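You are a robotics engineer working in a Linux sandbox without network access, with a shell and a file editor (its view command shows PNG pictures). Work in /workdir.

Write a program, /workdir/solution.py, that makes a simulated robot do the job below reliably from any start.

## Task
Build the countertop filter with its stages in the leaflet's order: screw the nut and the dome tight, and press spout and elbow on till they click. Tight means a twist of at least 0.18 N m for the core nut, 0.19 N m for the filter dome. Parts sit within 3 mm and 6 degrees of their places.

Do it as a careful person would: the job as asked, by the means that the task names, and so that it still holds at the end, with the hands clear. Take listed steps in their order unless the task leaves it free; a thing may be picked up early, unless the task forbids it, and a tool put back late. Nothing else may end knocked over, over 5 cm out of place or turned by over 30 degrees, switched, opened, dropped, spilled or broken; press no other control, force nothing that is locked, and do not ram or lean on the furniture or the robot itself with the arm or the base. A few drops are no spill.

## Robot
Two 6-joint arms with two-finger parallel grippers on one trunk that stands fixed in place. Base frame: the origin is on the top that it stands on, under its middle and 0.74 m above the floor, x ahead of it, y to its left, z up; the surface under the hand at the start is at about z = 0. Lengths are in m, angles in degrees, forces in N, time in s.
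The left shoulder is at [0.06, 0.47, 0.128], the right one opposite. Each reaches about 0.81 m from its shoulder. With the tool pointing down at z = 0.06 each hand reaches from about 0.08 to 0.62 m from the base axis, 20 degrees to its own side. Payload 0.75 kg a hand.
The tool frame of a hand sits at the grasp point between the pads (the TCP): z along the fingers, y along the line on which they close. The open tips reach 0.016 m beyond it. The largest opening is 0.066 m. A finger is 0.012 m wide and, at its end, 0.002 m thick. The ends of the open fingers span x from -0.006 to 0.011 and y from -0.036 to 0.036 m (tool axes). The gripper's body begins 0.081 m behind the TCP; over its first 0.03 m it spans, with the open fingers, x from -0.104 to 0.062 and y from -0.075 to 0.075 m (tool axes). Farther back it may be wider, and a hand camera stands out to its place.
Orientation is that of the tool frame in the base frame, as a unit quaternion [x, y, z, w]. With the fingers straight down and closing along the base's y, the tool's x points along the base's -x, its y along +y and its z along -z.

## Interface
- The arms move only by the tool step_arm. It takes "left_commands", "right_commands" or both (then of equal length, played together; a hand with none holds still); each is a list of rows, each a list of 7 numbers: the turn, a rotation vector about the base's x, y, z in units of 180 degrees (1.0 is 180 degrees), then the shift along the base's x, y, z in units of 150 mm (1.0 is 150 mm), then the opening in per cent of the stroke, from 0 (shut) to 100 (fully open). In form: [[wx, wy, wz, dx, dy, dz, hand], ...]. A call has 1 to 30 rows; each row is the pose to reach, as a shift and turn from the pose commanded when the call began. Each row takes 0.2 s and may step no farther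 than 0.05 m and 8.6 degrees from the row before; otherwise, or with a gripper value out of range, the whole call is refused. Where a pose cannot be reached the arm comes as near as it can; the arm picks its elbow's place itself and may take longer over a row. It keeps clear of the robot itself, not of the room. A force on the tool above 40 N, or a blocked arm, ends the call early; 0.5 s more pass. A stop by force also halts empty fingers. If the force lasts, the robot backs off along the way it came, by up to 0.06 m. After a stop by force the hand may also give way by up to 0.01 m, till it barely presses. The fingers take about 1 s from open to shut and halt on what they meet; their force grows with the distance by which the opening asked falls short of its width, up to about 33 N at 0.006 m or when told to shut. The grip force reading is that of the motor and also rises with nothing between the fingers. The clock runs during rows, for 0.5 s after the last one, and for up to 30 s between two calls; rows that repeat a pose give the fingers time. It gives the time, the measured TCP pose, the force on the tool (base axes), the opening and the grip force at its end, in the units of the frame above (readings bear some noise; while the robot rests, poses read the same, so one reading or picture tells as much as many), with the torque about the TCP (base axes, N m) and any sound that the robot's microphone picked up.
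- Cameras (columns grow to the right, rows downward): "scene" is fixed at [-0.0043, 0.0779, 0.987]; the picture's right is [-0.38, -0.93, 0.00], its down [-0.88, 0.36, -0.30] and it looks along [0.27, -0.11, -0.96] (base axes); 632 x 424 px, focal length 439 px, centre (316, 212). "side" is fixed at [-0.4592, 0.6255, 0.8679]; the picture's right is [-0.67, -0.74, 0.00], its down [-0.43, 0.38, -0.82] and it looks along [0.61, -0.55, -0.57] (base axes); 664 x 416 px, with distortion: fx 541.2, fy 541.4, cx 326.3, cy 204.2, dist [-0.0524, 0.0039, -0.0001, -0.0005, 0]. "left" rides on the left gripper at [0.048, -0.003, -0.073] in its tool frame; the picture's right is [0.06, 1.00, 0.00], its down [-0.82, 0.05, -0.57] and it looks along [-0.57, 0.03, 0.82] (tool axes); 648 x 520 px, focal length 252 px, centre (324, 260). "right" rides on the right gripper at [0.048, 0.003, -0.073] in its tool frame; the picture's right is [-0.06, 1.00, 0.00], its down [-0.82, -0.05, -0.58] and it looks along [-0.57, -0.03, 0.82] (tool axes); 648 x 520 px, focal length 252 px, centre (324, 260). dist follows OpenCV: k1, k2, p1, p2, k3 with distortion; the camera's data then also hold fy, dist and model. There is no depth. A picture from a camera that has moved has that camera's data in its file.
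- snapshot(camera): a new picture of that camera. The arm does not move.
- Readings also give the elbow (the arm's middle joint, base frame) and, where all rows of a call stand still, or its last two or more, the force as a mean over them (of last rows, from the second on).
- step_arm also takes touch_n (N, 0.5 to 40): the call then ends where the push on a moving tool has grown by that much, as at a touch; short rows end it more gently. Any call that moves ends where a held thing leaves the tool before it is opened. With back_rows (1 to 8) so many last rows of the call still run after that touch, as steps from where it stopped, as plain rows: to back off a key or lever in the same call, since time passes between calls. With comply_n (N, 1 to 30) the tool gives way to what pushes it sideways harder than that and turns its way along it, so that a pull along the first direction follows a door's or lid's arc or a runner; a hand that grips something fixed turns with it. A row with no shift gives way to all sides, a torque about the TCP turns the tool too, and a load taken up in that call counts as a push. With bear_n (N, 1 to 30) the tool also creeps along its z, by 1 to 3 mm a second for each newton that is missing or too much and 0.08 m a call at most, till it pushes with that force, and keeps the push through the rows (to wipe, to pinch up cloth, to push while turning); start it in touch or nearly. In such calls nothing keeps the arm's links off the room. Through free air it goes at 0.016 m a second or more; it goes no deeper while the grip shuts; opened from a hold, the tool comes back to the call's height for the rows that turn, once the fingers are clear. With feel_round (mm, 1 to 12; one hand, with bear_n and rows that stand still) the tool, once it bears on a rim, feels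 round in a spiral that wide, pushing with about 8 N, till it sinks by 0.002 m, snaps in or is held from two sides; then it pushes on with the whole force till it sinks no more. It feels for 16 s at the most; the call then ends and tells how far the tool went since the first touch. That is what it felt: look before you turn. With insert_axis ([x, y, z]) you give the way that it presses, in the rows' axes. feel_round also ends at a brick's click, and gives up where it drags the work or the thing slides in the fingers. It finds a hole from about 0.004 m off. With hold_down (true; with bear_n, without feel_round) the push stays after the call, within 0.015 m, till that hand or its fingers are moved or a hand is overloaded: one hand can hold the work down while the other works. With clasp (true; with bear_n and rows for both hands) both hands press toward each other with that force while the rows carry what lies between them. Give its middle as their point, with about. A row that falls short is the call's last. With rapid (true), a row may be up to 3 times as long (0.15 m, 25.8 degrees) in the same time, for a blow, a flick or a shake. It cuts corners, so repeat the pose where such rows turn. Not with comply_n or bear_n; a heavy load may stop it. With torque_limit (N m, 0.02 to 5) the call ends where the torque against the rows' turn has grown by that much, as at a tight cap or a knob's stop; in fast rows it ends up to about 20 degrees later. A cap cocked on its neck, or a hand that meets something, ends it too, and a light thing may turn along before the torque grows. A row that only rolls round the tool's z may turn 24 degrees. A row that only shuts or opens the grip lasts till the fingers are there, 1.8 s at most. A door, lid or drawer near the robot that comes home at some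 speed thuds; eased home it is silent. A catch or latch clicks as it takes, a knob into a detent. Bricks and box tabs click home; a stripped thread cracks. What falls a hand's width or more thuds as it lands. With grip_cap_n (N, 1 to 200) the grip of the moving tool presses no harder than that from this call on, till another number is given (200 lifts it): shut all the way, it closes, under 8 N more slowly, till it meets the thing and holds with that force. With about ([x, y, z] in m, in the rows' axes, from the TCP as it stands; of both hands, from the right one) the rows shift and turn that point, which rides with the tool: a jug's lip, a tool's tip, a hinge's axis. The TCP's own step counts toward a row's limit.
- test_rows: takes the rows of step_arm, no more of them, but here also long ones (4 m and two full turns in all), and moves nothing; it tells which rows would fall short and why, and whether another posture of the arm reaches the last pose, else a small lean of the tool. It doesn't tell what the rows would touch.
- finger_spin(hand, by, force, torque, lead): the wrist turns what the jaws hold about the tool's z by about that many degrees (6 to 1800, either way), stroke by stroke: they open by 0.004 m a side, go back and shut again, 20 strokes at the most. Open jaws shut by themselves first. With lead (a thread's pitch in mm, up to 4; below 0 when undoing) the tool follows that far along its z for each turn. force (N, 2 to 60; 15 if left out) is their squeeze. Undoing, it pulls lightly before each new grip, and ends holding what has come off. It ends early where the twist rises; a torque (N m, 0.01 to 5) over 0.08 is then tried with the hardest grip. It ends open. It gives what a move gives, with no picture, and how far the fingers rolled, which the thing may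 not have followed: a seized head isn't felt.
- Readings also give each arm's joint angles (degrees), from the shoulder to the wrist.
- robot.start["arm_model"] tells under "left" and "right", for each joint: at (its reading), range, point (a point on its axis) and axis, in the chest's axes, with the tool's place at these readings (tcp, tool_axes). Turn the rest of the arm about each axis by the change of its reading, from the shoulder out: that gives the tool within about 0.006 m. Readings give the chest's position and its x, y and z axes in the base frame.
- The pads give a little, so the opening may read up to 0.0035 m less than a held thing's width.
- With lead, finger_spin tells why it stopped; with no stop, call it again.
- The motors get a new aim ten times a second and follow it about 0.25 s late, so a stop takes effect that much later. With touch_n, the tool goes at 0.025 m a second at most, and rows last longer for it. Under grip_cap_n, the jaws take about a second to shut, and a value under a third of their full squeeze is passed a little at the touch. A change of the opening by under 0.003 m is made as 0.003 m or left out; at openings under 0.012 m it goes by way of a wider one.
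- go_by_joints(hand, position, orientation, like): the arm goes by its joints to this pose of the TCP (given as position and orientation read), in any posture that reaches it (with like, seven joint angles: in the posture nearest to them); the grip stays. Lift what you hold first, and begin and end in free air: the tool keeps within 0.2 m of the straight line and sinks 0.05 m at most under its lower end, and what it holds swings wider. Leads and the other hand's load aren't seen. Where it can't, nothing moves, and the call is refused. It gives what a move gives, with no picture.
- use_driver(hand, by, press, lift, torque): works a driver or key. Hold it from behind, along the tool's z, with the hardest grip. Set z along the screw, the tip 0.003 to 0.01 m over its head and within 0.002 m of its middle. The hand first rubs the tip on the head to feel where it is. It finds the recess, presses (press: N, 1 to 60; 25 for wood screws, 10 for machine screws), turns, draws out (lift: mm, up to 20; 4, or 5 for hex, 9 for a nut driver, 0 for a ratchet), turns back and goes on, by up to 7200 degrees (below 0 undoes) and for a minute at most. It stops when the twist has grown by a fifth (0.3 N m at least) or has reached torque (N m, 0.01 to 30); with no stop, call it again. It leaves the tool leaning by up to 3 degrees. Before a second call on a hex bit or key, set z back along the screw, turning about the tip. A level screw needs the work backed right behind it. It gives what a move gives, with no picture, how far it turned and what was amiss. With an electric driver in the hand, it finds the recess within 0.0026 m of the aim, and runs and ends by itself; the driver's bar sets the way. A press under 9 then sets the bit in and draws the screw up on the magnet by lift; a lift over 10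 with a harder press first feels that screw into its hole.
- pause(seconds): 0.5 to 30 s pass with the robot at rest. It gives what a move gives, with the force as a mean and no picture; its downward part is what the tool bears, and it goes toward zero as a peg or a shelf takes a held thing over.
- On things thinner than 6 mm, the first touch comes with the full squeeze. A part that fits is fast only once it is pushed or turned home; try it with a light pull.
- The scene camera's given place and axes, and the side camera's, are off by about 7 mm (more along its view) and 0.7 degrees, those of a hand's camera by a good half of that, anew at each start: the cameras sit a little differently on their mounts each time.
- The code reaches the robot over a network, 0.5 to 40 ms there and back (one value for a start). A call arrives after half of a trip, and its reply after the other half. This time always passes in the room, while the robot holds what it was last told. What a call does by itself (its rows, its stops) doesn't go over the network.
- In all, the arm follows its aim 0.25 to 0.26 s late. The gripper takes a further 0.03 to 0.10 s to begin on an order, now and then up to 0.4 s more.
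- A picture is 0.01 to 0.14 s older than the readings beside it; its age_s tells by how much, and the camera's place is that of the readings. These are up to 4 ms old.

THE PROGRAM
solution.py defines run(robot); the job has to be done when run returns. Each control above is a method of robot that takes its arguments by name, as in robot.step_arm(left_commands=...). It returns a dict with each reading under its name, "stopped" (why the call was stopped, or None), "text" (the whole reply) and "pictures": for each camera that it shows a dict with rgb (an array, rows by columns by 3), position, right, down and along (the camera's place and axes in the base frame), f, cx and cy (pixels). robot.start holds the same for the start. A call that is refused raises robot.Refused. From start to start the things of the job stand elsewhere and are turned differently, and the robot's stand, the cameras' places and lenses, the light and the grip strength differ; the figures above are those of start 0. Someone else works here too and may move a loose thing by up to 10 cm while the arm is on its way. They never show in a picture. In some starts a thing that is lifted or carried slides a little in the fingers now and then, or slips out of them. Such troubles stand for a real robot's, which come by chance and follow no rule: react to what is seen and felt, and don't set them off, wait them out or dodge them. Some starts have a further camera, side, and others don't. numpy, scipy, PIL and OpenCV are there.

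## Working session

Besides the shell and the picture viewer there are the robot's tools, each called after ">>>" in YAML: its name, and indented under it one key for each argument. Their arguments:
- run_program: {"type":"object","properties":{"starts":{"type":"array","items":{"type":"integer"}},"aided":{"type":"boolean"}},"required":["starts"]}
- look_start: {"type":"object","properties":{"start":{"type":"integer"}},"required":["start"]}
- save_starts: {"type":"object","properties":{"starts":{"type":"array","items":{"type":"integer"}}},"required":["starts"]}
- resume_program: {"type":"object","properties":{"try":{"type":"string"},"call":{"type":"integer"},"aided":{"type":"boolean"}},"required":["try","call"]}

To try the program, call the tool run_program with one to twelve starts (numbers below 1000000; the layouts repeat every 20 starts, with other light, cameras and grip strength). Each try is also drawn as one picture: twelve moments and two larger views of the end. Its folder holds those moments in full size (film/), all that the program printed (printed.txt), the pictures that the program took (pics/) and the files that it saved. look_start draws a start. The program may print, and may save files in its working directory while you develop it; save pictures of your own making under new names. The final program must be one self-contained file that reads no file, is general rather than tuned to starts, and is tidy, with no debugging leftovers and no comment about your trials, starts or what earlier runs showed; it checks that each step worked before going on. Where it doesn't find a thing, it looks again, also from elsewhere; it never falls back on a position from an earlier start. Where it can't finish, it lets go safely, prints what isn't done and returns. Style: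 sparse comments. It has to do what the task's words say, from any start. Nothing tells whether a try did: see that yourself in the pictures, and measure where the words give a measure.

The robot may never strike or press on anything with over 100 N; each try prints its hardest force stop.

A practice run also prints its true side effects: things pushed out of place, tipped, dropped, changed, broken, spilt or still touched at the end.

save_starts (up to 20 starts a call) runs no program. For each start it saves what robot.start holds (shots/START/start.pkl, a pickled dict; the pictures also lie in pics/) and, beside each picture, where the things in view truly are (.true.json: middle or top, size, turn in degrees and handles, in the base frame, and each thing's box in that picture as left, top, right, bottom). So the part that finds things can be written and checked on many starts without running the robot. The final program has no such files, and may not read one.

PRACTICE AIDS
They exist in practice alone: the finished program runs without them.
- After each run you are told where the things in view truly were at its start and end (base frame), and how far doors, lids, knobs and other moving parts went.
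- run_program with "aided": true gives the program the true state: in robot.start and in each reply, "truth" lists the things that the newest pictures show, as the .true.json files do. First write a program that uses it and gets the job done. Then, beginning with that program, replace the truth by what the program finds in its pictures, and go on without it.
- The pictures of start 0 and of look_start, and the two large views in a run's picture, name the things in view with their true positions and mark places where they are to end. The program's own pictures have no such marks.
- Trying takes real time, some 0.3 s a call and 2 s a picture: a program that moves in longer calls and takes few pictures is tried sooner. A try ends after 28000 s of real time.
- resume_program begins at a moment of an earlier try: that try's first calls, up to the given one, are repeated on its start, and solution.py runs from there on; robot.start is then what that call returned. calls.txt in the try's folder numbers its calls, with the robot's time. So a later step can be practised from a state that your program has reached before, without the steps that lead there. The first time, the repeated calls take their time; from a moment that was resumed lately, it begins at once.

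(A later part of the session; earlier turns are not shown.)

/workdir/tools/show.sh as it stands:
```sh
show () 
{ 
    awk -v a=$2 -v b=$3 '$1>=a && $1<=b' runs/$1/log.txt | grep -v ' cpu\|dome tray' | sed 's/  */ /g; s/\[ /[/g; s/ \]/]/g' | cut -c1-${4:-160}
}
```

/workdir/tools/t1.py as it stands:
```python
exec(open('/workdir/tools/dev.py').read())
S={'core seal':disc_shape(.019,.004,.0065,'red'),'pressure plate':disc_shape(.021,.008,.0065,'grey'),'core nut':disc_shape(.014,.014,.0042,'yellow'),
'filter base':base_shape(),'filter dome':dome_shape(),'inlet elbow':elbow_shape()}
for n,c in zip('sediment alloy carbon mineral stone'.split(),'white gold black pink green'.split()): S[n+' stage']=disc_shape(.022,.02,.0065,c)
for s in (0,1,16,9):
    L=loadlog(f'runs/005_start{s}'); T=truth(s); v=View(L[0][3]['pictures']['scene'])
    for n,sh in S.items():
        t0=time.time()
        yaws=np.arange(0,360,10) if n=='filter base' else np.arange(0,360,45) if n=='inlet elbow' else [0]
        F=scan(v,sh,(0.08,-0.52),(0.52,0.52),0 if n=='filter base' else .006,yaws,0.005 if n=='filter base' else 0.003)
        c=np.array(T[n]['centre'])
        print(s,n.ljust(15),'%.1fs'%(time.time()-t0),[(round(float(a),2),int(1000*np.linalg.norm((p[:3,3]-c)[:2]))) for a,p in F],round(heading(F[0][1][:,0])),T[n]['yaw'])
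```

```bash
cd /workdir; . tools/show.sh; show 035_start26 384 412 170 | grep -v ' base q\|settle\|lower'; echo; show 035_start28 150 180 170| grep -v ' base q\|settle\|lower'; grep -l 'left the tool' runs/*/log.txt; ls -d runs/03[0-5]* | tr '\n' ' '
```

```text
384 554.4 spot mineral stage q 0.76 n 125 c 0.71 [249.24 128.96 3.97] tilt [-0.13 0.14] yaw 0.0
384 554.4 spot stone stage q 0.77 n 125 c 0.60 [340.46 261.52 0.12] tilt [0.17 -0.01] yaw 0.0
384 554.4 plan mineral stage [0 17] 0.00 2.05
384 554.4 travel left [252.31 128.42 49.67] margin 4.0 [144.74 13.6] 22
386 560.5 mineral stage q 0.90 n 125 c 0.74 [249.37 131.4 4.] tilt [0.01 0.31] yaw 0.0 moved [0.13 2.43 0.03]
394 569.9 gripped 41.90 18.20
395 571.2 travel left [303.71 -37.92 199.59] margin 4.0 [27.37 15.] 29
396 573.3 >> step_arm ['stopped in row 5 (left hand): the held thing left the tool; the commanded pose is now the measured one']
396 573.3 TROUBLE the left arm did not get there: stopped in row 5 (left hand): the held thing left the tool; the commanded pose is now the measured one
398 575.1 travel left [199.9 460.1 288.] margin 49.0 [107. 74.04] 32
401 583.0 base [312.74 -58.57 0.25] -96.26 [0.9, 0.9, 0.9]
401 583.0 filter dome [395. -241.] 0.49
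401 583.0 mineral stage [251. 128.] 0.35
401 583.0 stone stage [335. 263.] 0.28
401 583.0 inlet elbow [284. -358.] 0.14
401 583.0 core nut [242. -304.] 0.46
401 583.0 pressure plate [239. -241.] 0.26
401 583.0 ===== mineral stage
401 583.0 travel left [221.6 177.64 193.31] margin 50.4 [75.39 142.01] 14
403 596.7 spot stone stage q 0.70 n 125 c 0.58 [339.08 261.05 3.58] tilt [0. 0.21] yaw -0.0
403 596.7 spot mineral stage q 0.78 n 125 c 0.66 [251.26 129.71 6.35] tilt [-0.13 0.11] yaw 0.0
403 596.7 plan mineral stage [0 17] 0.00 2.32
403 596.7 travel left [254.33 129.17 52.05] margin 4.0 [142.43 13.6] 22
405 602.8 mineral stage q 0.90 n 125 c 0.77 [251.24 130.24 4.16] tilt [-0.15 0.44] yaw 0.0 moved [-0.02 0.53 -2.19]
410 609.5 gripped 41.60 17.60
411 610.8 travel left [294.35 -44.97 199.7] margin 4.0 [27.58 15.] 36

153 232.2 seated q 0.87 n 126 c 0.46 [214.69 -58.16 61.82] tilt [0.69 0.54] yaw 5.3 off [0.32 -0.74 -0.54] [-0.54 0.69 0.]
153 232.2 ===== carbon stage
153 232.2 travel left [340.27 241.66 197.34] margin 8.9 [21.9 157.52] 12
155 236.2 spot carbon stage q 0.94 n 125 c 0.58 [388.01 202.4 -1.03] tilt [0.19 -0.09] yaw 0.0
155 236.2 spot mineral stage q 0.93 n 102 c 0.65 [227.86 138.35 5.] tilt [0.08 0.13] yaw -0.0
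155 236.2 spot stone stage q 0.98 n 63 c 0.60 [315.77 268.02 7.48] tilt [-0.05 0.02] yaw 0.0
155 236.2 plan carbon stage [0 8] 0.00 2.68
155 236.2 travel left [387.47 199.33 44.66] margin 4.0 [156.13 13.6] 21
157 242.4 carbon stage q 0.92 n 125 c 0.44 [387.54 203.53 2.01] tilt [0.9 0.13] yaw -0.0 moved [-0.47 1.13 3.04]
163 250.0 gripped 42.10 17.80
164 251.4 travel left [205.47 -35.64 199.66] margin 4.0 [24.48 15.] 34
165 253.7 >> step_arm ['stopped in row 6 (left hand): the held thing left the tool; the commanded pose is now the measured one']
165 253.7 TROUBLE the left arm did not get there: stopped in row 6 (left hand): the held thing left the tool; the commanded pose is now the measured one
167 255.6 travel left [199.9 460. 288.] margin 49.0 [96.12 74.04] 16
169 259.5 base [214.4 -57.58 0.35] 4.80 [0.87, 0.87, 0.87]
169 259.5 filter dome [374. -256.] 0.54
169 259.5 carbon stage [398. 197.] 0.34
169 259.5 mineral stage [236. 137.] 0.44
169 259.5 stone stage [323. 263.] 0.29
169 259.5 inlet elbow [248. -358.] 0.22
169 259.5 core nut [215. -298.] 0.66
169 259.5 pressure plate [221. -235.] 0.41
169 259.5 ===== carbon stage
169 259.5 travel left [354.82 235.76 198.27] margin 58.9 [83.87 153.16] 12
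171 272.4 spot mineral stage q 0.94 n 70 c 0.62 [227.7 137.49 4.08] tilt [0.11 0.22] yaw -0.0
171 272.4 spot stone stage q 0.93 n 40 c 0.61 [316.24 267.74 6.76] tilt [-0.06 0.03] yaw 0.0
171 272.4 spot carbon stage q 0.93 n 125 c 0.56 [392.31 199. -0.79] tilt [0.13 -0.01] yaw 0.0
171 272.4 plan carbon stage [0 8] 0.00 2.65
171 272.4 travel left [391.77 195.93 44.9] margin 4.0 [148.68 13.6] 21
173 278.7 carbon stage q 0.94 n 125 c 0.42 [392.01 200.13 1.74] tilt [0.97 0.07] yaw -0.0 moved [-0.3 1.14 2.53]
178 285.3 gripped 42.10 17.30
179 286.6 travel left [203.99 -37.09 199.6] margin 4.0 [26.2 15.] 34
runs/007_start0/log.txt
runs/021_start3/log.txt
runs/030_start16/log.txt
runs/034_start28/log.txt
runs/035_start26/log.txt
runs/035_start28/log.txt
runs/030_start0 runs/030_start10 runs/030_start16 runs/030_start3 runs/030_start5 runs/030_start7 runs/030_start8 runs/031_start0 runs/031_start1 runs/031_start10 runs/031_start12 runs/031_start13 runs/031_start14 runs/031_start16 runs/031_start3 runs/031_start4 runs/031_start5 runs/031_start7 runs/031_start8 runs/032_start12 runs/033_start1 runs/033_start10 runs/033_start12 runs/033_start13 runs/033_start16 runs/033_start17 runs/033_start19 runs/033_start2 runs/033_start3 runs/033_start6 runs/033_start7 runs/033_start8 runs/034_start21 runs/034_start22 runs/034_start23 runs/034_start24 runs/034_start26 runs/034_start28 runs/034_start29 runs/034_start31 runs/034_start32 runs/034_start35 runs/034_start37 runs/034_start39 runs/035_start23 runs/035_start24 runs/035_start26 runs/035_start28 runs/035_start29 runs/035_start32 runs/035_start35 runs/035_start39 
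```

```bash
cd /workdir; . tools/show.sh; show 035_start35 380 412 170 | grep -v ' base q\|settle'; echo; show 035_start28 596 675 170| grep -v ' base q\|settle\|lower'
```

```text
383 558.6 seated q 0.91 n 81 c 0.76 [306.81 -85.37 143.37] tilt [0.1 0.33] yaw 159.1 off [0.14 -0.94 0.92] [-0.33 0.1 0.]
383 558.6 ===== core nut
383 558.6 travel right [253.89 -281.04 204.44] margin 4.6 [29.63 84.82] 8
385 562.1 spot filter dome q 0.97 n 131 c 0.75 [384.22 -260.46 2.04] tilt [0.46 -0.38] yaw 0.0
385 562.1 spot inlet elbow q 0.62 n 102 c 0.62 [265.38 -368.18 3.35] tilt [-0.15 -0.08] yaw 90.9
385 562.1 spot core nut q 1.00 n 72 c 0.85 [229.59 -311.9 3.99] tilt [-0. -0.] yaw -0.0
385 562.1 plan core nut [0 5] 0.00 3.68
385 562.1 travel right [229.59 -311.9 45.49] margin 4.0 [87.23 17.28] 7
387 565.8 core nut q 0.86 n 85 c 0.22 [228.65 -311.61 3.12] tilt [0.22 0.09] yaw -0.0 moved [-0.93 0.29 -0.86]
393 571.6 lower 15.53 push -3.9 [0.28 -0.31] [0.2 -0.19 0.11] [-3.8 -5.2 -0.2] 50.00
394 572.9 lower 9.81 push 3.8 [-0.71 -1.37] [0.18 0.04 -0.19] [-0.8 2.5 3.9] 50.00
395 574.0 lower 10.45 push 8.4 [-0.84 -1.59] [-0.38 0.16 0.17] [4.2 5.5 -1.5] 50.00
395 574.0 TROUBLE the fingers are held up above the core nut
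399 578.9 detour 0.03
399 578.9 travel right [199.9 -460.1 288.2] margin 1.0 [37.91 24.9] 21
401 585.0 base [305.78 -84.34 0.44] 158.81 [0.8, 0.8, 0.8]
401 585.0 filter dome [386. -262.] 0.51
401 585.0 inlet elbow [266. -388.] 0.24
401 585.0 core nut [233. -313.] 0.71
401 585.0 ===== core nut
401 585.0 travel right [256.97 -283.56 205.11] margin 4.0 [26.49 84.29] 9
403 597.1 spot filter dome q 0.96 n 142 c 0.78 [383.91 -260.48 2.02] tilt [0.55 -0.31] yaw 0.0
403 597.1 spot inlet elbow q 0.55 n 102 c 0.62 [265.16 -368.21 3.58] tilt [-0.17 -0.03] yaw 88.4
403 597.1 spot core nut q 1.00 n 72 c 0.86 [229.23 -312.04 3.54] tilt [-0.01 0.] yaw 0.0
403 597.1 plan core nut [0 8] 0.00 3.88
403 597.1 travel right [229.23 -312.04 45.04] margin 4.0 [80.89 22.11] 8
405 601.2 core nut q 0.89 n 85 c 0.46 [228.76 -311.2 2.66] tilt [0.4 0.2] yaw -0.0 moved [-0.46 0.84 -0.87]
406 602.7 lower 12.04 push -4.7 [-0.28 0.59] [0.2 -0.33 0.14] [2.8 -0.1 2.5] 50.00
407 604.0 lower 4.92 push 0.2 [-0.24 -0.29] [0.04 -0.03 -0.33] [1.8 0.5 4.2] 50.00
408 605.3 lower -0.30 push -0.8 [0.85 0.37] [0.18 -0.06 0.05] [1.2 1. 4.] 50.00
409 606.8 gripped 27.10 17.70
410 608.1 travel right [294.41 -101.64 197.08] margin 1.8 [28.75 15.01] 12
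412 611.4 held q 0.81 n 85 c 0.23 [-0.94 0.97 -0.03] tilt [0.63 0.12] yaw -0.2 turned [-0.12 0.63 -0.17]
412 611.4 misplaced [19.99 176.98 1.25]

596 879.5 travel right [298.19 -427.72 279.03] margin 4.0 [116.54 20.32] 8
598 882.6 spot spout q 0.91 n 165 c 0.54 [368.54 -366.12 3.95] tilt [-2.74 -0.09] yaw -92.2 hook 0.61 lead 0.17 [-92.62 -92.19]
598 882.6 plan spout [6] 0.00 9.83
598 882.6 travel right [387.08 -387.39 100.06] margin 0.2 [21.35 30.61] 22
600 893.2 spout q 0.88 n 145 c 0.53 [366.53 -365.69 2.91] tilt [-2.2 -0.18] yaw -92.4 moved [-2. 0.43 -1.05]
604 898.6 gripped 8.10 33.20
605 900.3 travel right [296.12 -76.66 111.99] margin 4.0 [4.76 15.38] 12
607 903.5 held q 0.88 n 102 c 0.74 [-0.06 0. 0.31] tilt [-0.75 -0.11] yaw -0.0 turned [0.11 -0.75 0.]
607 903.5 misplaced [17.23 56.13 1.17]
610 906.7 held q 0.84 n 102 c 0.74 [-0.05 -0.05 0.31] tilt [-0.55 -0.24] yaw -0.0 turned [0.24 -0.55 -0.]
610 906.7 misplaced [1.3 50.66 0.45]
612 908.6 held q 0.87 n 102 c 0.73 [-0.06 -0.02 0.32] tilt [-0.47 -0.32] yaw -0.0 turned [0.32 -0.47 -0.]
612 908.6 misplaced [1.04 49.96 0.56]
617 913.3 held q 0.79 n 102 c 0.75 [-0.07 -0.03 0.32] tilt [-0.54 -0.27] yaw -0.0 turned [0.27 -0.54 -0.]
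617 913.3 misplaced [0.27 48.31 0.19]
617 913.3 ===== spout above
623 920.5 held q 0.82 n 102 c 0.74 [-0.06 -0.06 0.36] tilt [-0.74 -0.25] yaw -0.0 turned [0.25 -0.74 -0.]
623 920.5 misplaced [0.42 32.14 0.29]
624 920.5 TRUE filter base [0.223, -0.063, 0.082] yaw 5.00 tilt 0 [0.0, 0.164]
624 920.5 TRUE spout [0.271, -0.096, 0.104] yaw -40.00 tilt 1 [0.031, 0.176]
628 926.0 TRUE filter base [0.223, -0.063, 0.082] yaw 5.00 tilt 0 [0.0, 0.164]
628 926.0 TRUE spout [0.27, -0.103, 0.102] yaw -39.00 tilt 5 [0.027, 0.177]
629 926.0 seated q 0.77 n 119 c 0.65 [274.43 -73.07 30.73] tilt [-0.5 -0.78] yaw -35.9 off [-0.55 -0.49 1.65] [0.92 -0.21 -39.99]
629 926.0 detour 0.03
629 926.0 travel right [239.77 -106.92 316.88] margin 2.6 [19.29 113.46] 39
632 939.8 travel right [270.82 -120.24 316.64] margin 88.5 [113.59 121.66] 8
634 946.1 spot spout q 0.90 n 156 c 0.19 [275.25 -71.01 30.5] tilt [-0.19 -4.87] yaw -40.0 hook 0.86 lead 0.27 [-39.6 -39.95]
634 946.1 askew 44.01
634 946.1 ===== spout loose
634 946.1 come to spout right [1.92 4.1]
634 946.1 travel right [296.29 -103.73 116.47] margin 4.0 [119.47 20.7] 15
636 954.0 seated q 0.92 n 120 c 0.53 [274.17 -71.66 31.32] tilt [0.01 -5.32] yaw -39.9 off [-0.53 0.99 1.83] [5.06 2.06 -44.09]
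642 961.9 gripped 8.10 33.20
647 969.1 TRUE filter base [0.223, -0.063, 0.082] yaw 5.00 tilt 0 [0.0, 0.164]
647 969.1 TRUE spout [0.286, -0.109, 0.101] yaw -6.00 tilt 6 [0.026, 0.177]
648 969.1 seated q 0.90 n 120 c 0.62 [274.57 -72.48 31.72] tilt [1.4 -5.49] yaw 4.2 off [-0.83 0.38 1.64] [5.5 1.4 -0.03]
649 971.8 travel right [239.93 -106.34 317.88] margin 9.6 [41.32 113.34] 25
651 977.7 travel right [270.93 -120.15 316.58] margin 92.4 [118.63 121.65] 8
653 983.9 spot spout q 0.82 n 116 c 0.16 [276.09 -71.29 30.56] tilt [0.9 -5.24] yaw -6.4 hook 0.81 lead 0.17 [-6.25 -6.43]
653 983.9 askew 10.57
653 983.9 ===== spout loose
653 983.9 come to spout right [1.52 2.46]
653 983.9 travel right [310.98 -95.66 113.43] margin 4.0 [118.93 23.64] 19
655 992.8 seated q 0.82 n 120 c 0.60 [274.36 -72.25 31.7] tilt [1.6 -5.65] yaw -6.4 off [-0.44 0.49 2.31] [5.5 2.12 -10.66]
662 1001.7 gripped 8.10 32.80
667 1007.7 >> step_arm ['heard: snap']
671 1012.6 TRUE filter base [0.223, -0.063, 0.082] yaw 5.00 tilt 0 [0.0, 0.164]
671 1012.6 TRUE spout [0.288, -0.103, 0.102] yaw 3.00 tilt 0 [0.03, 0.174]
672 1012.6 seated q 0.81 n 120 c 0.63 [275. -72.76 30.61] tilt [1.11 -1.18] yaw 4.3 off [-0.48 0.2 0.66] [1.18 1.11 0.17]
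672 1012.6 ===== inlet elbow
672 1012.6 travel right [217.85 -423.66 207.71] margin 4.0 [14.01 16.79] 19
674 1018.4 spot inlet elbow q 0.88 n 103 c 0.16 [246.06 -373.67 2.67] tilt [-0.04 0.07] yaw -93.6
674 1018.4 plan inlet elbow [109] 1.50 4.69
674 1018.4 detour 0.03
674 1018.4 travel right [244.45 -346.85 54.34] margin 2.6 [20.44 14.27] 16
```

```bash
cd /workdir; for d in runs/035_*; do echo "== $d"; awk '/=====.*snug/{f=1} f&&/ (grip|push|turned) \[|>> |TRUE (core|filter)/{print} /TRUE.*(nut|dome)/{f=0}' $d/log.txt | sed 's/  */ /g; s/\[ /[/g; s/ \]/]/g' | sed 's/tilt \[[^]]*\]//; s/; the commanded pose is now the measured one//' | cut -c1-190; done | head -90
```

```text
== runs/035_start23
494 760.8 grip [218.8 53.29 171.88]  j5 -28.5 [-2.8 -9.4 -0.6] [0.18, -0.27, -0.06] w 26.4 push 0.0
495 762.6 push [218.7 53.29 171.79]  j5 -28.4 [-2.7 -7.2 7.1] [0.26, -0.04, -0.04] w 26.4 push 11.9
496 768.5 >> step_arm ['stopped in row 12 (right hand): the torque grew by the amount asked']
496 768.5 turned [219.42 52.94 171.2]  j5 -7.2 [-2.7 -9.7 0.3] [0.25, -0.02, -0.13] w 25.8 push 0.0
499 770.7 TRUE filter base [0.214, 0.045, 0.082] yaw -37.00 tilt 0 [0.0, 0.164]
499 770.7 TRUE core nut [0.214, 0.045, 0.157] yaw -126.00 tilt 0 [0.15, 0.164]
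610 917.9 grip [214.31 47.46 183.54]  j5 -106.3 [3.1 11.5 4.3] [-0.58, -0.05, 0.02] w 56.5 push 0.0
611 919.7 push [214.51 47.76 183.44]  j5 -106.2 [-2.4 -9.7 4.8] [-0.24, 0.14, 0.03] w 56.5 push 11.9
612 922.2 >> step_arm ['stopped in row 7 (right hand): the torque grew by the amount asked']
612 922.2 turned [214.21 47.91 183.24]  j5 -97.7 [0.5 3.5 0.6] [0.06, 0.17, -0.35] w 56.5 push 0.0
615 924.1 TRUE filter base [0.209, 0.042, 0.082] yaw -38.00 tilt 0 [0.0, 0.164]
615 924.1 TRUE filter dome [0.209, 0.042, 0.106] yaw -42.00 tilt 0 [0.024, 0.187]
== runs/035_start24
524 751.7 grip [352.27 -33.54 170.42]  j5 38.9 [2.1 3.7 1.4] [0.02, 0.16, -0.03] w 25.9 push 0.0
525 753.4 push [352.37 -33.53 170.32]  j5 38.8 [5.2 6.3 15.6] [-0.18, 0.19, -0.04] w 25.9 push 11.9
526 757.6 >> step_arm ['stopped in row 8 (right hand): the torque grew by the amount asked']
526 757.6 turned [352.47 -33.2 170.1]  j5 52.4 [2.1 3.2 2.] [0.08, 0.1, -0.13] w 25.9 push 0.0
529 759.6 TRUE filter base [0.356, -0.04, 0.082] yaw 98.00 tilt 0 [0.0, 0.164]
529 759.6 TRUE core nut [0.356, -0.04, 0.157] yaw -107.00 tilt 0 [0.15, 0.164]
639 906.8 grip [351.37 -35.13 182.98]  j5 -116.4 [3. 5.2 1.5] [-0.22, 0.21, -0.07] w 56.6 push 0.0
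640 908.5 push [351.47 -34.93 182.88]  j5 -116.4 [3.9 5.8 13.2] [0.27, -0.02, -0.07] w 56.6 push 11.9
641 910.3 >> step_arm ['stopped in row 4 (right hand): the torque grew by the amount asked']
641 910.3 turned [351.36 -34.98 182.84]  j5 -110.7 [-1.1 -0.6 0.6] [-0.15, 0.21, -0.15] w 56.6 push 0.0
644 912.1 TRUE filter base [0.355, -0.041, 0.082] yaw 99.00 tilt 0 [0.0, 0.164]
644 912.1 TRUE filter dome [0.355, -0.041, 0.106] yaw 4.00 tilt 0 [0.025, 0.188]
== runs/035_start26
657 988.3 grip [311.42 -59.11 172.18]  j5 28.5 [5.2 8. 0.1] [-0.11, 0.17, 0.05] w 25.9 push 0.0
658 990.0 push [311.53 -59.21 172.2]  j5 28.6 [1.2 2.9 6.9] [-0.03, -0.09, 0.03] w 25.9 push 12.0
659 992.5 >> step_arm ['stopped in row 5 (right hand): the torque grew by the amount asked']
659 992.5 turned [311.59 -59.24 172.21]  j5 35.9 [-3.2 -3.5 0.3] [0.1, 0.02, -0.34] w 25.9 push 0.0
662 994.6 TRUE filter base [0.306, -0.059, 0.082] yaw -97.00 tilt 0 [0.0, 0.164]
662 994.6 TRUE core nut [0.306, -0.059, 0.157] yaw -87.00 tilt 0 [0.15, 0.164]
777 1144.5 grip [303.78 -62.62 182.64]  j5 -93.5 [0.4 1.8 0.9] [0.22, -0.13, -0.11] w 57.0 push 0.0
778 1146.2 push [303.79 -62.81 182.47]  j5 -93.4 [3.7 8.8 15.7] [-0.72, 0.27, -0.1] w 57.0 push 11.8
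779 1147.7 >> step_arm ['stopped in row 4 (right hand): the torque grew by the amount asked']
779 1147.7 turned [303.69 -62.65 182.48]  j5 -88.1 [-6.9 -7.7 0.7] [0.4, -0.32, -0.18] w 57.0 push 0.0
782 1149.5 TRUE filter base [0.3, -0.061, 0.082] yaw -94.00 tilt 0 [0.0, 0.164]
782 1149.5 TRUE filter dome [0.3, -0.061, 0.106] yaw -5.00 tilt 0 [0.024, 0.187]
== runs/035_start28
472 715.9 grip [213.69 -55.01 173.01]  j5 58.8 [2.7 6.5 3.4] [0.0, 0.01, -0.02] w 25.7 push 0.0
473 717.6 push [214.09 -56.32 172.41]  j5 58.8 [-3.1 -5.6 9.1] [0.15, -0.13, 0.0] w 25.7 push 11.5
474 721.6 >> step_arm ['stopped in row 8 (right hand): the torque grew by the amount asked']
474 721.6 turned [214.22 -56.21 172.23]  j5 70.9 [-1.6 -2.7 -0.2] [0.1, -0.14, -0.1] w 25.7 push 0.0
477 723.7 TRUE filter base [0.226, -0.063, 0.082] yaw 5.00 tilt 0 [0.0, 0.164]
477 723.7 TRUE core nut [0.226, -0.063, 0.157] yaw -69.00 tilt 0 [0.15, 0.164]
580 860.5 grip [210.56 -57.74 182.09]  j5 -34.8 [1.7 2.9 -0.2] [-0.13, -0.15, -0.09] w 56.2 push 0.0
581 862.3 push [210.56 -57.74 181.99]  j5 -34.8 [0.2 1.9 8.3] [0.18, -0.26, -0.04] w 56.2 push 11.9
582 863.7 >> step_arm ['stopped in row 3 (right hand): the torque grew by the amount asked']
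582 863.7 turned [210.55 -57.66 181.98]  j5 -30.1 [-3. -3.4 -0.8] [0.18, -0.05, -0.35] w 56.2 push 0.0
585 865.5 TRUE filter base [0.223, -0.063, 0.082] yaw 5.00 tilt 0 [0.0, 0.164]
585 865.5 TRUE filter dome [0.223, -0.063, 0.106] yaw -1.00 tilt 0 [0.024, 0.187]
== runs/035_start29
484 726.4 grip [296.49 -54.34 174.72]  j5 71.5 [3.6 6.6 0.3] [-0.11, 0.0, -0.05] w 25.9 push 0.0
485 728.2 push [295.88 -55.04 174.]  j5 71.5 [3.4 6.3 12.7] [-0.25, 0.12, -0.03] w 25.9 push 11.5
486 730.0 >> step_arm ['stopped in row 4 (right hand): the torque grew by the amount asked']
486 730.0 turned [295.8 -55.11 173.89]  j5 76.7 [1.7 3.9 4.3] [-0.2, 0.04, -0.27] w 25.9 push 0.0
489 733.0 TRUE filter base [0.298, -0.055, 0.082] yaw 131.00 tilt 0 [0.0, 0.164]
489 733.0 TRUE core nut [0.298, -0.055, 0.157] yaw -83.00 tilt 0 [0.15, 0.164]
612 891.2 grip [292.21 -57.09 187.01]  j5 -116.1 [0.3 0.2 1.8] [-0.2, -0.14, -0.19] w 57.2 push 0.0
613 892.9 push [292.01 -57.48 187.03]  j5 -116.1 [-2.5 -3.8 8.6] [-0.17, -0.12, 0.0] w 56.9 push 12.0
614 894.9 >> step_arm ['stopped in row 4 (right hand): the torque grew by the amount asked']
614 894.9 turned [291.98 -57.42 186.92]  j5 -110.5 [2.3 3.8 3.7] [-0.16, -0.01, -0.19] w 56.9 push 0.0
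617 897.1 TRUE filter base [0.295, -0.056, 0.082] yaw 133.00 tilt 0 [0.0, 0.164]
617 897.1 TRUE filter dome [0.295, -0.056, 0.106] yaw -9.00 tilt 0 [0.024, 0.187]
== runs/035_start32
501 741.5 grip [263.48 -4.93 169.36]  j5 27.8 [0.3 2.1 -0.3] [0.08, 0.16, 0.02] w 25.8 push 0.0
502 743.2 push [263.58 -4.93 169.16]  j5 27.8 [-3.7 -7.4 1.9] [0.08, -0.22, -0.03] w 25.8 push 11.9
503 747.1 >> step_arm ['stopped in row 8 (right hand): the torque grew by the amount asked']
503 747.1 turned [263.62 -4.87 169.13]  j5 40.0 [0.7 3.7 2.] [-0.12, 0.07, -0.13] w 25.8 push 0.0
506 749.2 TRUE filter base [0.254, -0.005, 0.082] yaw -45.00 tilt 0 [0.0, 0.164]
506 749.2 TRUE core nut [0.254, -0.005, 0.157] yaw -82.00 tilt 0 [0.15, 0.164]
616 891.1 grip [263.28 -6.27 184.07]  j5 -109.7 [4.2 7. 2.8] [-0.27, 0.17, -0.01] w 56.8 push 0.0
617 892.9 push [263.38 -6.17 183.82]  j5 -109.7 [-3.5 -8.8 6.3] [0.5, -0.26, 0.05] w 56.8 push 11.8
618 896.4 >> step_arm ['stopped in row 9 (right hand): the torque grew by the amount asked']
618 896.4 turned [262.97 -6.26 183.7]  j5 -95.3 [-0.4 1.6 0.8] [-0.12, 0.07, -0.48] w 56.8 push 0.0
621 898.2 TRUE filter base [0.254, -0.005, 0.082] yaw -45.00 tilt 0 [0.0, 0.164]
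621 898.2 TRUE filter dome [0.254, -0.005, 0.106] yaw -40.00 tilt 0 [0.024, 0.187]
== runs/035_start35
524 767.5 grip [307.98 -84.59 169.64]  j5 22.0 [1.2 4.1 0.5] [-0.15, -0.16, -0.2] w 25.8 push 0.0
525 769.2 push [307.88 -84.48 169.55]  j5 22.1 [1.5 1.7 5.2] [0.0, -0.01, 0.02] w 25.8 push 11.9
526 770.5 >> step_arm ['stopped in row 3 (right hand): the torque grew by the amount asked']
526 770.5 turned [307.89 -84.62 169.55]  j5 25.5 [-0.1 0.3 -0.5] [-0.27, 0.0, -0.13] w 25.8 push 0.0
529 772.6 TRUE filter base [0.29, -0.08, 0.082] yaw 159.00 tilt 0 [0.0, 0.164]
529 772.6 TRUE core nut [0.29, -0.08, 0.157] yaw -121.00 tilt 0 [0.15, 0.164]
646 921.2 grip [306.85 -87.04 186.23]  j5 -41.6 [-0.7 -0.3 0.3] [0.0, 0.05, 0.02] w 56.3 push 0.0
647 922.9 push [306.75 -86.94 186.03]  j5 -41.6 [0.2 1.2 11.4] [-0.02, 0.07, 0.02] w 56.3 push 11.8
648 924.5 >> step_arm ['stopped in row 4 (right hand): the torque grew by the amount asked']
648 924.5 turned [306.89 -87.16 186.14]  j5 -36.9 [-1. -0.9 -0.2] [-0.18, 0.22, -0.19] w 56.3 push 0.0
651 926.3 TRUE filter base [0.29, -0.082, 0.082] yaw 157.00 tilt 0 [0.0, 0.164]
```

```bash
cd /workdir; grep -il 'crack\|strip' runs/*/log.txt runs/*/printed.txt runs/*/calls.txt 2>/dev/null | head; ls exp; ls runs | tr '\n' ' '; grep -h 'twist' runs/0[012]*/log.txt runs/0[012]*/printed.txt 2>/dev/null | cut -c1-220 | sed 's/  */ /g' | head -30
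```

```text
base.py
e1.py
e2.py
e3.py
e4.py
f1.py
f2.py
f3.py
id1.py
kin.py
n1.py
r1.py
s1.py
s2.py
s3.py
s4.py
t1.py
w1.py
002_start3 003_start3 004_start3 005_start0 005_start1 005_start16 005_start9 006_start0 007_start0 008_start1 009_start0 010_start0 011_start0 012_start0 013_start0 014_start0 015_start0 016_start0 017_start0 018_start0 019_start0 020_start0 021_start0 021_start3 022_start0 022_start1 022_start16 022_start3 023_start16 023_start3 024_start16 025_start16 026_start16 027_start16 028_start0 028_start16 028_start3 028_start5 028_start8 028_start9 029_start0 029_start16 029_start3 029_start5 029_start8 029_start9 030_start0 030_start10 030_start16 030_start3 030_start5 030_start7 030_start8 031_start0 031_start1 031_start10 031_start12 031_start13 031_start14 031_start16 031_start3 031_start4 031_start5 031_start7 031_start8 032_start12 033_start1 033_start10 033_start12 033_start13 033_start16 033_start17 033_start19 033_start2 033_start3 033_start6 033_start7 033_start8 034_start21 034_start22 034_start23 034_start24 034_start26 034_start28 034_start29 034_start31 034_start32 034_start35 034_start37 034_start39 035_start23 035_start24 035_start26 035_start28 035_start29 035_start32 035_start35 035_start39 
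```

```bash
cd /workdir; . tools/show.sh; for r in 035_start35 035_start28; do awk '/===== core nut above/{f=1} /===== spout$/{f=0} f&&/ turned \[.*j5|>> |TRUE (core n|filter)|seated/{print}' runs/$r/log.txt | sed 's/  */ /g; s/\[ /[/g; s/ \]/]/g' | sed 's/tilt \[[^]]*\]//; s/; the commanded pose is now the measured one//; s/tilt 0.*//; s/step_arm//' | cut -c1-130; done
```

```text
430 630.4 seated q 0.78 n 86 c 0.32 [307.3 -84.94 157.45]  yaw 159.2 off [0.59 -0.79 7.11] [0. 0. -0.]
444 650.4 turned [306.06 -85.11 169.3]  j5 164.2 [1. 1.9 5.7] [0.06, 0.22, 0.16] w 25.8 push 8.9
447 652.4 TRUE filter base [0.29, -0.079, 0.082] yaw 159.00 
447 652.4 TRUE core nut [0.29, -0.079, 0.163] yaw -79.00 
448 652.4 seated q 0.78 n 85 c 0.67 [306.27 -85.13 157.32]  yaw 159.2 off [0.78 -1.24 6.8] [0. 0. -0.]
455 666.9 turned [306.37 -84.39 170.59]  j5 164.4 [1.6 3.7 3.9] [-0.11, 0.33, 0.14] w 27.1 push 8.9
458 668.9 TRUE filter base [0.29, -0.079, 0.082] yaw 159.00 
458 668.9 TRUE core nut [0.29, -0.079, 0.162] yaw -47.00 
459 668.9 seated q 0.76 n 85 c 0.66 [306.43 -85.12 156.3]  yaw 159.2 off [0.77 -1.16 5.73] [0. 0. 0.]
466 684.2 turned [306.06 -86.1 171.79]  j5 164.0 [2.8 5. 10.5] [-0.17, 0.17, 0.15] w 27.7 push 8.9
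469 686.2 TRUE filter base [0.29, -0.08, 0.082] yaw 159.00 
469 686.2 TRUE core nut [0.29, -0.08, 0.161] yaw -17.00 
470 686.2 seated q 0.75 n 85 c 0.69 [305.85 -85.36 154.81]  yaw 159.2 off [0.8 -1.24 4.47] [0. 0. 0.]
477 700.8 turned [305.68 -86. 171.2]  j5 163.9 [2.6 2.4 6.6] [-0.15, 0.04, 0.14] w 26.0 push 8.9
480 702.8 TRUE filter base [0.29, -0.08, 0.082] yaw 159.00 
480 702.8 TRUE core nut [0.29, -0.08, 0.16] yaw 12.00 
481 702.8 seated q 0.79 n 85 c 0.71 [306.28 -84.99 154.02]  yaw 159.2 off [0.77 -1. 3.64] [0. -0. -0.]
488 718.5 turned [306.09 -85.39 172.5]  j5 164.2 [0.2 -2. 3.5] [-0.02, 0.23, 0.17] w 26.7 push 8.8
491 720.5 TRUE filter base [0.29, -0.08, 0.082] yaw 159.00 
491 720.5 TRUE core nut [0.29, -0.08, 0.159] yaw 46.00 
492 720.5 seated q 0.78 n 85 c 0.72 [306.06 -84.91 152.8]  yaw 159.2 off [0.71 -1.15 2.4] [0. 0. -0.]
502 739.7 turned [305.99 -85.9 170.07]  j5 164.2 [-0.1 -1.9 7.] [-0.12, 0.2, 0.16] w 27.9 push 8.9
505 741.8 TRUE filter base [0.29, -0.08, 0.082] yaw 159.00 
505 741.8 TRUE core nut [0.29, -0.08, 0.157] yaw 77.00 
506 741.8 seated q 0.81 n 85 c 0.67 [306.05 -85.25 151.52]  yaw 159.2 off [0.8 -1.26 1.01] [0. 0. 0.]
518 762.3 >>  ['stopped in row 18 (right hand): the torque grew by the amount asked']
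518 762.3 turned [307.88 -84.8 168.67]  j5 22.6 [-0.2 -0.3 -0.8] [0.03, -0.07, -0.32] w 26.0 push 0.0
521 764.3 TRUE filter base [0.29, -0.08, 0.082] yaw 159.00 
521 764.3 TRUE core nut [0.29, -0.08, 0.157] yaw -117.00 
522 764.3 seated q 0.79 n 85 c 0.37 [306.93 -85.22 150.53]  yaw 159.2 off [0.52 -0.9 -0.11] [-0. 0. 0.]
526 770.5 >>  ['stopped in row 3 (right hand): the torque grew by the amount asked']
526 770.5 turned [307.89 -84.62 169.55]  j5 25.5 [-0.1 0.3 -0.5] [-0.27, 0.0, -0.13] w 25.8 push 0.0
529 772.6 TRUE filter base [0.29, -0.08, 0.082] yaw 159.00 
529 772.6 TRUE core nut [0.29, -0.08, 0.157] yaw -121.00 
530 772.6 seated q 0.84 n 85 c 0.41 [307.34 -85.33 150.19]  yaw 159.3 off [0.56 -0.87 -0.36] [0. -0. 0.]
593 852.8 seated q 0.82 n 56 c 0.60 [306.29 -86.1 31.7]  yaw 159.3 off [-0.77 -1.03 7.6] [0. -0. 0.]
606 872.2 turned [304.86 -89.64 176.68]  j5 164.7 [-1.5 -6.3 0.] [0.08, 0.46, 0.13] w 56.1 push 8.9
609 874.1 TRUE filter base [0.29, -0.082, 0.082] yaw 157.00 
609 874.1 TRUE filter dome [0.29, -0.082, 0.109] yaw 22.00 
610 874.1 seated q 0.96 n 48 c 0.75 [306.36 -87.28 28.32]  yaw 157.6 off [0.76 -1.06 4.27] [0. 0. 0.]
624 895.9 turned [306.27 -88.02 181.3]  j5 164.3 [-3.9 -8.2 1.5] [0.17, -0.31, 0.09] w 56.7 push 8.9
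627 897.7 TRUE filter base [0.29, -0.082, 0.082] yaw 157.00 
627 897.7 TRUE filter dome [0.29, -0.082, 0.107] yaw 79.00 
628 897.7 seated q 0.98 n 52 c 0.75 [306.29 -87.83 25.77]  yaw 157.6 off [0.76 -1.04 1.46] [0. 0. 0.]
638 914.2 >>  ['stopped in row 13 (right hand): the torque grew by the amount asked']
638 914.2 turned [307.16 -87.35 180.85]  j5 -41.8 [-2.7 -4.6 -0.2] [0.03, 0.12, -0.41] w 56.3 push 0.0
641 916.0 TRUE filter base [0.29, -0.082, 0.082] yaw 157.00 
641 916.0 TRUE filter dome [0.29, -0.082, 0.106] yaw -1.00 
642 916.0 seated q 0.98 n 51 c 0.54 [307.11 -87.92 24.92]  yaw 157.5 off [0.23 -1.35 0.88] [0. 0. 0.]
648 924.5 >>  ['stopped in row 4 (right hand): the torque grew by the amount asked']
648 924.5 turned [306.89 -87.16 186.14]  j5 -36.9 [-1. -0.9 -0.2] [-0.18, 0.22, -0.19] w 56.3 push 0.0
651 926.3 TRUE filter base [0.29, -0.082, 0.082] yaw 157.00 
651 926.3 TRUE filter dome [0.29, -0.082, 0.106] yaw -5.00 
652 926.3 seated q 1.00 n 53 c 0.55 [307.32 -87.92 25.04]  yaw 157.5 off [0.52 -1.17 0.86] [0. 0. 0.]
358 551.3 seated q 0.79 n 87 c 0.43 [213.96 -56.84 157.57]  yaw 4.1 off [-1.08 -0.2 7.58] [-0. 0. -0.]
369 569.6 turned [215.53 -58.28 167.78]  j5 164.0 [0.4 0.7 7.9] [0.02, 0.08, 0.14] w 25.7 push 9.0
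372 571.7 TRUE filter base [0.227, -0.062, 0.082] yaw 5.00 
372 571.7 TRUE core nut [0.227, -0.062, 0.163] yaw -30.00 
373 571.7 seated q 0.79 n 86 c 0.60 [215.82 -57.03 156.4]  yaw 4.0 off [0.46 -0.35 6.31] [0. -0. -0.]
382 589.1 turned [216.63 -55.66 171.1]  j5 163.7 [0. -0.8 2.4] [-0.01, 0.05, 0.09] w 26.0 push 8.9
385 591.1 TRUE filter base [0.227, -0.062, 0.082] yaw 5.00 
385 591.1 TRUE core nut [0.227, -0.062, 0.162] yaw 11.00 
386 591.1 seated q 0.77 n 86 c 0.63 [215.85 -57.13 155.13]  yaw 4.1 off [0.42 -0.23 5.17] [0. -0. -0.]
399 612.6 turned [215.53 -57.77 169.3]  j5 164.5 [0.3 0.6 7.] [0.04, 0.09, 0.08] w 27.8 push 9.0
402 615.4 TRUE filter base [0.226, -0.062, 0.082] yaw 5.00 
402 615.4 TRUE core nut [0.226, -0.062, 0.161] yaw 42.00 
403 615.4 seated q 0.79 n 86 c 0.62 [215.82 -57.23 154.09]  yaw 4.1 off [0.41 -0.28 3.98] [0. -0. 0.]
415 634.0 turned [215.63 -55.66 169.01]  j5 164.5 [-0.4 0.6 3.1] [0.01, 0.12, 0.12] w 26.8 push 8.9
418 636.1 TRUE filter base [0.226, -0.062, 0.082] yaw 5.00 
418 636.1 TRUE core nut [0.226, -0.062, 0.16] yaw 70.00 
419 636.1 seated q 0.77 n 86 c 0.63 [215.98 -56.62 153.35]  yaw 4.1 off [0.47 0.02 3.28] [0. 0. -0.]
435 659.8 turned [215.93 -55.28 168.57]  j5 164.6 [1.1 3. 6.3] [-0.1, 0.19, 0.11] w 25.7 push 9.0
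438 662.6 TRUE filter base [0.226, -0.062, 0.082] yaw 5.00 
438 662.6 TRUE core nut [0.226, -0.062, 0.159] yaw 104.00 
439 662.6 seated q 0.81 n 86 c 0.65 [215.76 -57.18 151.74]  yaw 4.1 off [0.43 -0.27 1.72] [0. -0. 0.]
446 682.4 turned [216.24 -55.17 168.81]  j5 164.7 [-0.8 -0.8 2.2] [0.15, 0.16, 0.11] w 26.0 push 9.0
449 684.4 TRUE filter base [0.227, -0.062, 0.082] yaw 5.00 
449 684.4 TRUE core nut [0.227, -0.062, 0.158] yaw 146.00 
450 684.4 seated q 0.78 n 86 c 0.61 [215.88 -56.82 150.85]  yaw 4.1 off [0.42 -0.19 0.88] [0. 0. 0.]
462 706.8 >>  ['stopped in row 21 (right hand): the torque grew by the amount asked']
462 706.8 turned [212.69 -56.32 170.28]  j5 58.8 [-1.2 -4.5 -0.1] [0.25, -0.06, -0.24] w 25.7 push 0.0
465 708.9 TRUE filter base [0.226, -0.063, 0.082] yaw 5.00 
465 708.9 TRUE core nut [0.226, -0.063, 0.157] yaw -59.00 
466 708.9 seated q 0.83 n 87 c 0.63 [214.59 -56.48 149.84]  yaw 4.3 off [-0.46 0.24 -0.42] [-0. 0. -0.]
474 721.6 >>  ['stopped in row 8 (right hand): the torque grew by the amount asked']
474 721.6 turned [214.22 -56.21 172.23]  j5 70.9 [-1.6 -2.7 -0.2] [0.1, -0.14, -0.1] w 25.7 push 0.0
477 723.7 TRUE filter base [0.226, -0.063, 0.082] yaw 5.00 
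477 723.7 TRUE core nut [0.226, -0.063, 0.157] yaw -69.00 
478 723.7 seated q 0.80 n 86 c 0.66 [214.94 -56.32 149.73]  yaw 4.4 off [-0.27 0.2 -0.72] [0. -0. 0.]
531 793.8 seated q 0.91 n 57 c 0.64 [213.44 -57.68 31.51]  yaw 4.2 off [-1.14 -1.01 7.44] [0. -0. 0.]
541 810.6 turned [215.44 -58.16 177.82]  j5 164.0 [-2.2 -4.2 -0.2] [0.27, -0.5, 0.11] w 56.4 push 8.8
544 812.5 TRUE filter base [0.226, -0.062, 0.082] yaw 5.00 
544 812.5 TRUE filter dome [0.226, -0.062, 0.109] yaw 22.00 
545 812.5 seated q 0.90 n 50 c 0.69 [215.34 -56.5 28.25]  yaw 4.2 off [0.41 0.5 4.41] [-0. 0. 0.]
555 831.3 turned [213.86 -55.52 180.07]  j5 164.9 [-4. -6.3 0.4] [0.03, -0.79, 0.13] w 56.4 push 9.0
558 833.2 TRUE filter base [0.223, -0.063, 0.082] yaw 5.00 
558 833.2 TRUE filter dome [0.223, -0.063, 0.107] yaw 98.00 
559 833.2 seated q 0.91 n 55 c 0.68 [212.59 -56.66 25.92]  yaw 4.2 off [0.38 0.54 1.99] [-0. 0. -0.]
570 851.8 >>  ['stopped in row 14 (right hand): the torque grew by the amount asked']
570 851.8 turned [210.42 -57.38 180.77]  j5 -34.7 [0. 0.2 0.4] [-0.08, 0.23, -0.34] w 56.4 push 0.0
573 853.7 TRUE filter base [0.223, -0.063, 0.082] yaw 5.00 
573 853.7 TRUE filter dome [0.223, -0.063, 0.106] yaw 3.00 
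574 853.7 seated q 0.93 n 54 c 0.71 [210.63 -57.97 24.83]  yaw 4.1 off [-0.95 -1.08 0.96] [0. -0. -0.]
582 863.7 >>  ['stopped in row 3 (right hand): the torque grew by the amount asked']
582 863.7 turned [210.55 -57.66 181.98]  j5 -30.1 [-3. -3.4 -0.8] [0.18, -0.05, -0.35] w 56.2 push 0.0
585 865.5 TRUE filter base [0.223, -0.063, 0.082] yaw 5.00 
585 865.5 TRUE filter dome [0.223, -0.063, 0.106] yaw -1.00 
586 865.5 seated q 0.98 n 55 c 0.70 [210.71 -58.09 24.91]  yaw 4.3 off [-0.88 -1.03 0.95] [0. -0. -0.]
```

```bash
cd /workdir; head -50 exp/t1.py; echo ------; head -40 exp/n1.py; grep -l 'finger_spin' runs/*/calls.txt | head -20
```

```text
def run(robot):
    job, extra = restore(robot, '/workdir/runs/018_start0/ck_035_core_seal_above.pkl')
    for a in job.arms.values(): a.strain = np.zeros(6)
    job.approach = lambda arm, w: (job.__dict__.pop('approach'), extra['yaw'])[1]
    rest(job, [SEAL] + STAGES)
------
def run(robot):
    job, ex = restore(robot, '/workdir/runs/023_start16/ck_280_core_nut_above.pkl')
    arm, yaw = job.arms['right'], ex['yaw']
    def tell(tag):
        log(tag, 1000 * arm.tool[:3, 3], 'tilt', np.degrees(arm.tool[:2, 2]), 'j5 %.1f' % arm.joints[5], arm.force, arm.reply['right_ft_torque'], 1000 * arm.width)
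    def centre(level):
        t = arm.tool
        arm.settle(pointing(job.base[:3, 3] + (level + 0.0195) * Z, heading(t[:, 1]) - 90, 0), 0.001, 0.002, 1.0)
    arm.lower(job.over(0.154, yaw), 5, 0.005)
    tell('down'); level = 0.157; turned_ = 0
    for k in range(9):
        j = arm.joints[5]
        stopped = arm.roll(165, torque_limit=0.12); tell('fwd')
        level -= (arm.joints[5] - j) / 360 * 0.00125
        truly(robot, 'scene', 'nut')
        arm.grip(0.038)
        if stopped: break
        arm.roll(-165); tell('back')
        centre(level)
        arm.grip(0, 12)
    job.see_base(arm.look())
    for limit in (0.15, 0.22, 0.3, 0.4):
        arm.roll(0); centre(0.15); arm.grip(0); tell('grip')
        stopped = arm.roll(88, 3, torque_limit=limit); tell('fwd %.2f' % limit)
        truly(robot, 'right', 'nut', 'filter base')
        arm.grip(0.038)
runs/024_start16/calls.txt
```

```bash
cd /workdir; for r in 024 025 026 027; do echo == $r; grep -h 'fwd \|>> \|TRUE' runs/${r}_start16/log.txt | sed 's/  */ /g; s/\[ /[/g; s/ \]/]/g' | sed 's/tilt \[[^]]*\]//; s/; the commanded pose is now the measured one//; s/tilt 0.*//' | cut -c1-220 | tail -22; done
```

```text
== 024
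287 435.0 TRUE filter base [0.373, -0.051, 0.082] yaw 97.00 
287 435.0 TRUE pressure plate [0.374, -0.051, 0.146] yaw 91.00 
287 435.0 TRUE core nut [0.373, -0.051, 0.164] yaw -78.00 
289 490.1 >> finger_spin ['fingers rolled: 152.0', 'strokes: 5', 'stopped: the arm has no room for the strokes']
290 490.1 TRUE filter base [0.373, -0.051, 0.082] yaw 97.00 
290 490.1 TRUE core nut [0.373, -0.051, 0.164] yaw 139.00 
291 545.7 >> finger_spin ['stopped: the force on the tool changed by as much as was asked', 'fingers rolled: 95.0', 'strokes: 2']
292 545.7 TRUE filter base [0.373, -0.051, 0.082] yaw 97.00 
292 545.7 TRUE core nut [0.373, -0.051, 0.163] yaw 40.00 
293 583.1 >> finger_spin ['fingers rolled: 3.0', 'strokes: 3', 'stopped: the arm has no room for the strokes']
294 583.1 TRUE filter base [0.373, -0.051, 0.082] yaw 97.00 
294 583.1 TRUE core nut [0.373, -0.051, 0.163] yaw 37.00 
295 639.4 >> finger_spin ['fingers rolled: 35.0', 'strokes: 3', 'stopped: the arm has no room for the strokes']
296 639.4 TRUE filter base [0.373, -0.051, 0.082] yaw 97.00 
296 639.4 TRUE core nut [0.373, -0.051, 0.163] yaw 37.00 
297 669.6 >> finger_spin ['fingers rolled: 20.0', 'strokes: 3', 'stopped: the arm has no room for the strokes']
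298 669.6 TRUE filter base [0.373, -0.051, 0.082] yaw 97.00 
298 669.6 TRUE core nut [0.373, -0.051, 0.163] yaw 37.00 
== 025
285 437.0 fwd [368.54 -49.06 173.59]  j5 164.5 [-7.3 -9.2 -1.5] [0.07, -0.15, 0.13] 28.20
286 437.0 TRUE core nut [0.373, -0.051, 0.164] yaw 119.00 
295 453.6 fwd [369.68 -45.93 174.63]  j5 164.1 [6. 7.4 4.6] [0.02, 0.24, 0.13] 27.20
296 453.6 TRUE core nut [0.373, -0.051, 0.163] yaw 151.00 
303 467.4 fwd [369.57 -47.22 172.3]  j5 164.2 [10. 13.5 3.9] [-0.04, 0.26, 0.11] 26.20
304 467.4 TRUE core nut [0.373, -0.051, 0.161] yaw -178.00 
312 480.7 fwd [372.62 -45.91 170.23]  j5 164.7 [8.1 9.7 7.2] [-0.1, 0.14, 0.15] 26.20
313 480.7 TRUE core nut [0.376, -0.052, 0.16] yaw -132.00 
319 492.9 fwd [372.13 -47.5 170.17]  j5 164.4 [5.4 7.6 4.1] [0.0, 0.22, 0.12] 26.20
320 492.9 TRUE core nut [0.376, -0.052, 0.159] yaw -89.00 
330 510.0 fwd [376.43 -47.28 170.13]  j5 164.3 [9.7 11.7 5.3] [-0.03, 0.22, 0.13] 26.20
331 510.0 TRUE core nut [0.379, -0.053, 0.158] yaw -43.00 
341 525.5 fwd [360.89 -43.41 172.32]  j5 164.0 [5.3 5.3 1.9] [-0.18, 0.1, 0.12] 26.20
342 525.5 TRUE core nut [0.365, -0.045, 0.161] yaw 2.00 tilt 3 [0.153, 0.169]
352 544.1 fwd [375.71 -48.99 169.94]  j5 164.3 [10.4 14.5 5.] [-0.02, 0.11, 0.1] 0.00
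353 544.1 TRUE core nut [0.403, -0.048, 0.157] yaw 29.00 
363 566.7 fwd [365.27 -47.56 162.88]  j5 164.4 [-9.1 -13. -3.1] [0.01, -0.14, 0.09] 0.00
364 566.7 TRUE core nut [0.395, -0.041, 0.157] yaw -66.00 
== 026
== 027
 19 38.0 >> step_arm ["stopped in row 1 (right hand): the force on the tool changed by as much as was asked; the commanded pose now lies on the row's line, as far along as the tool got"]
 40 79.7 >> step_arm ["stopped in row 1 (right hand): the force on the tool changed by as much as was asked; the commanded pose now lies on the row's line, as far along as the tool got"]
```

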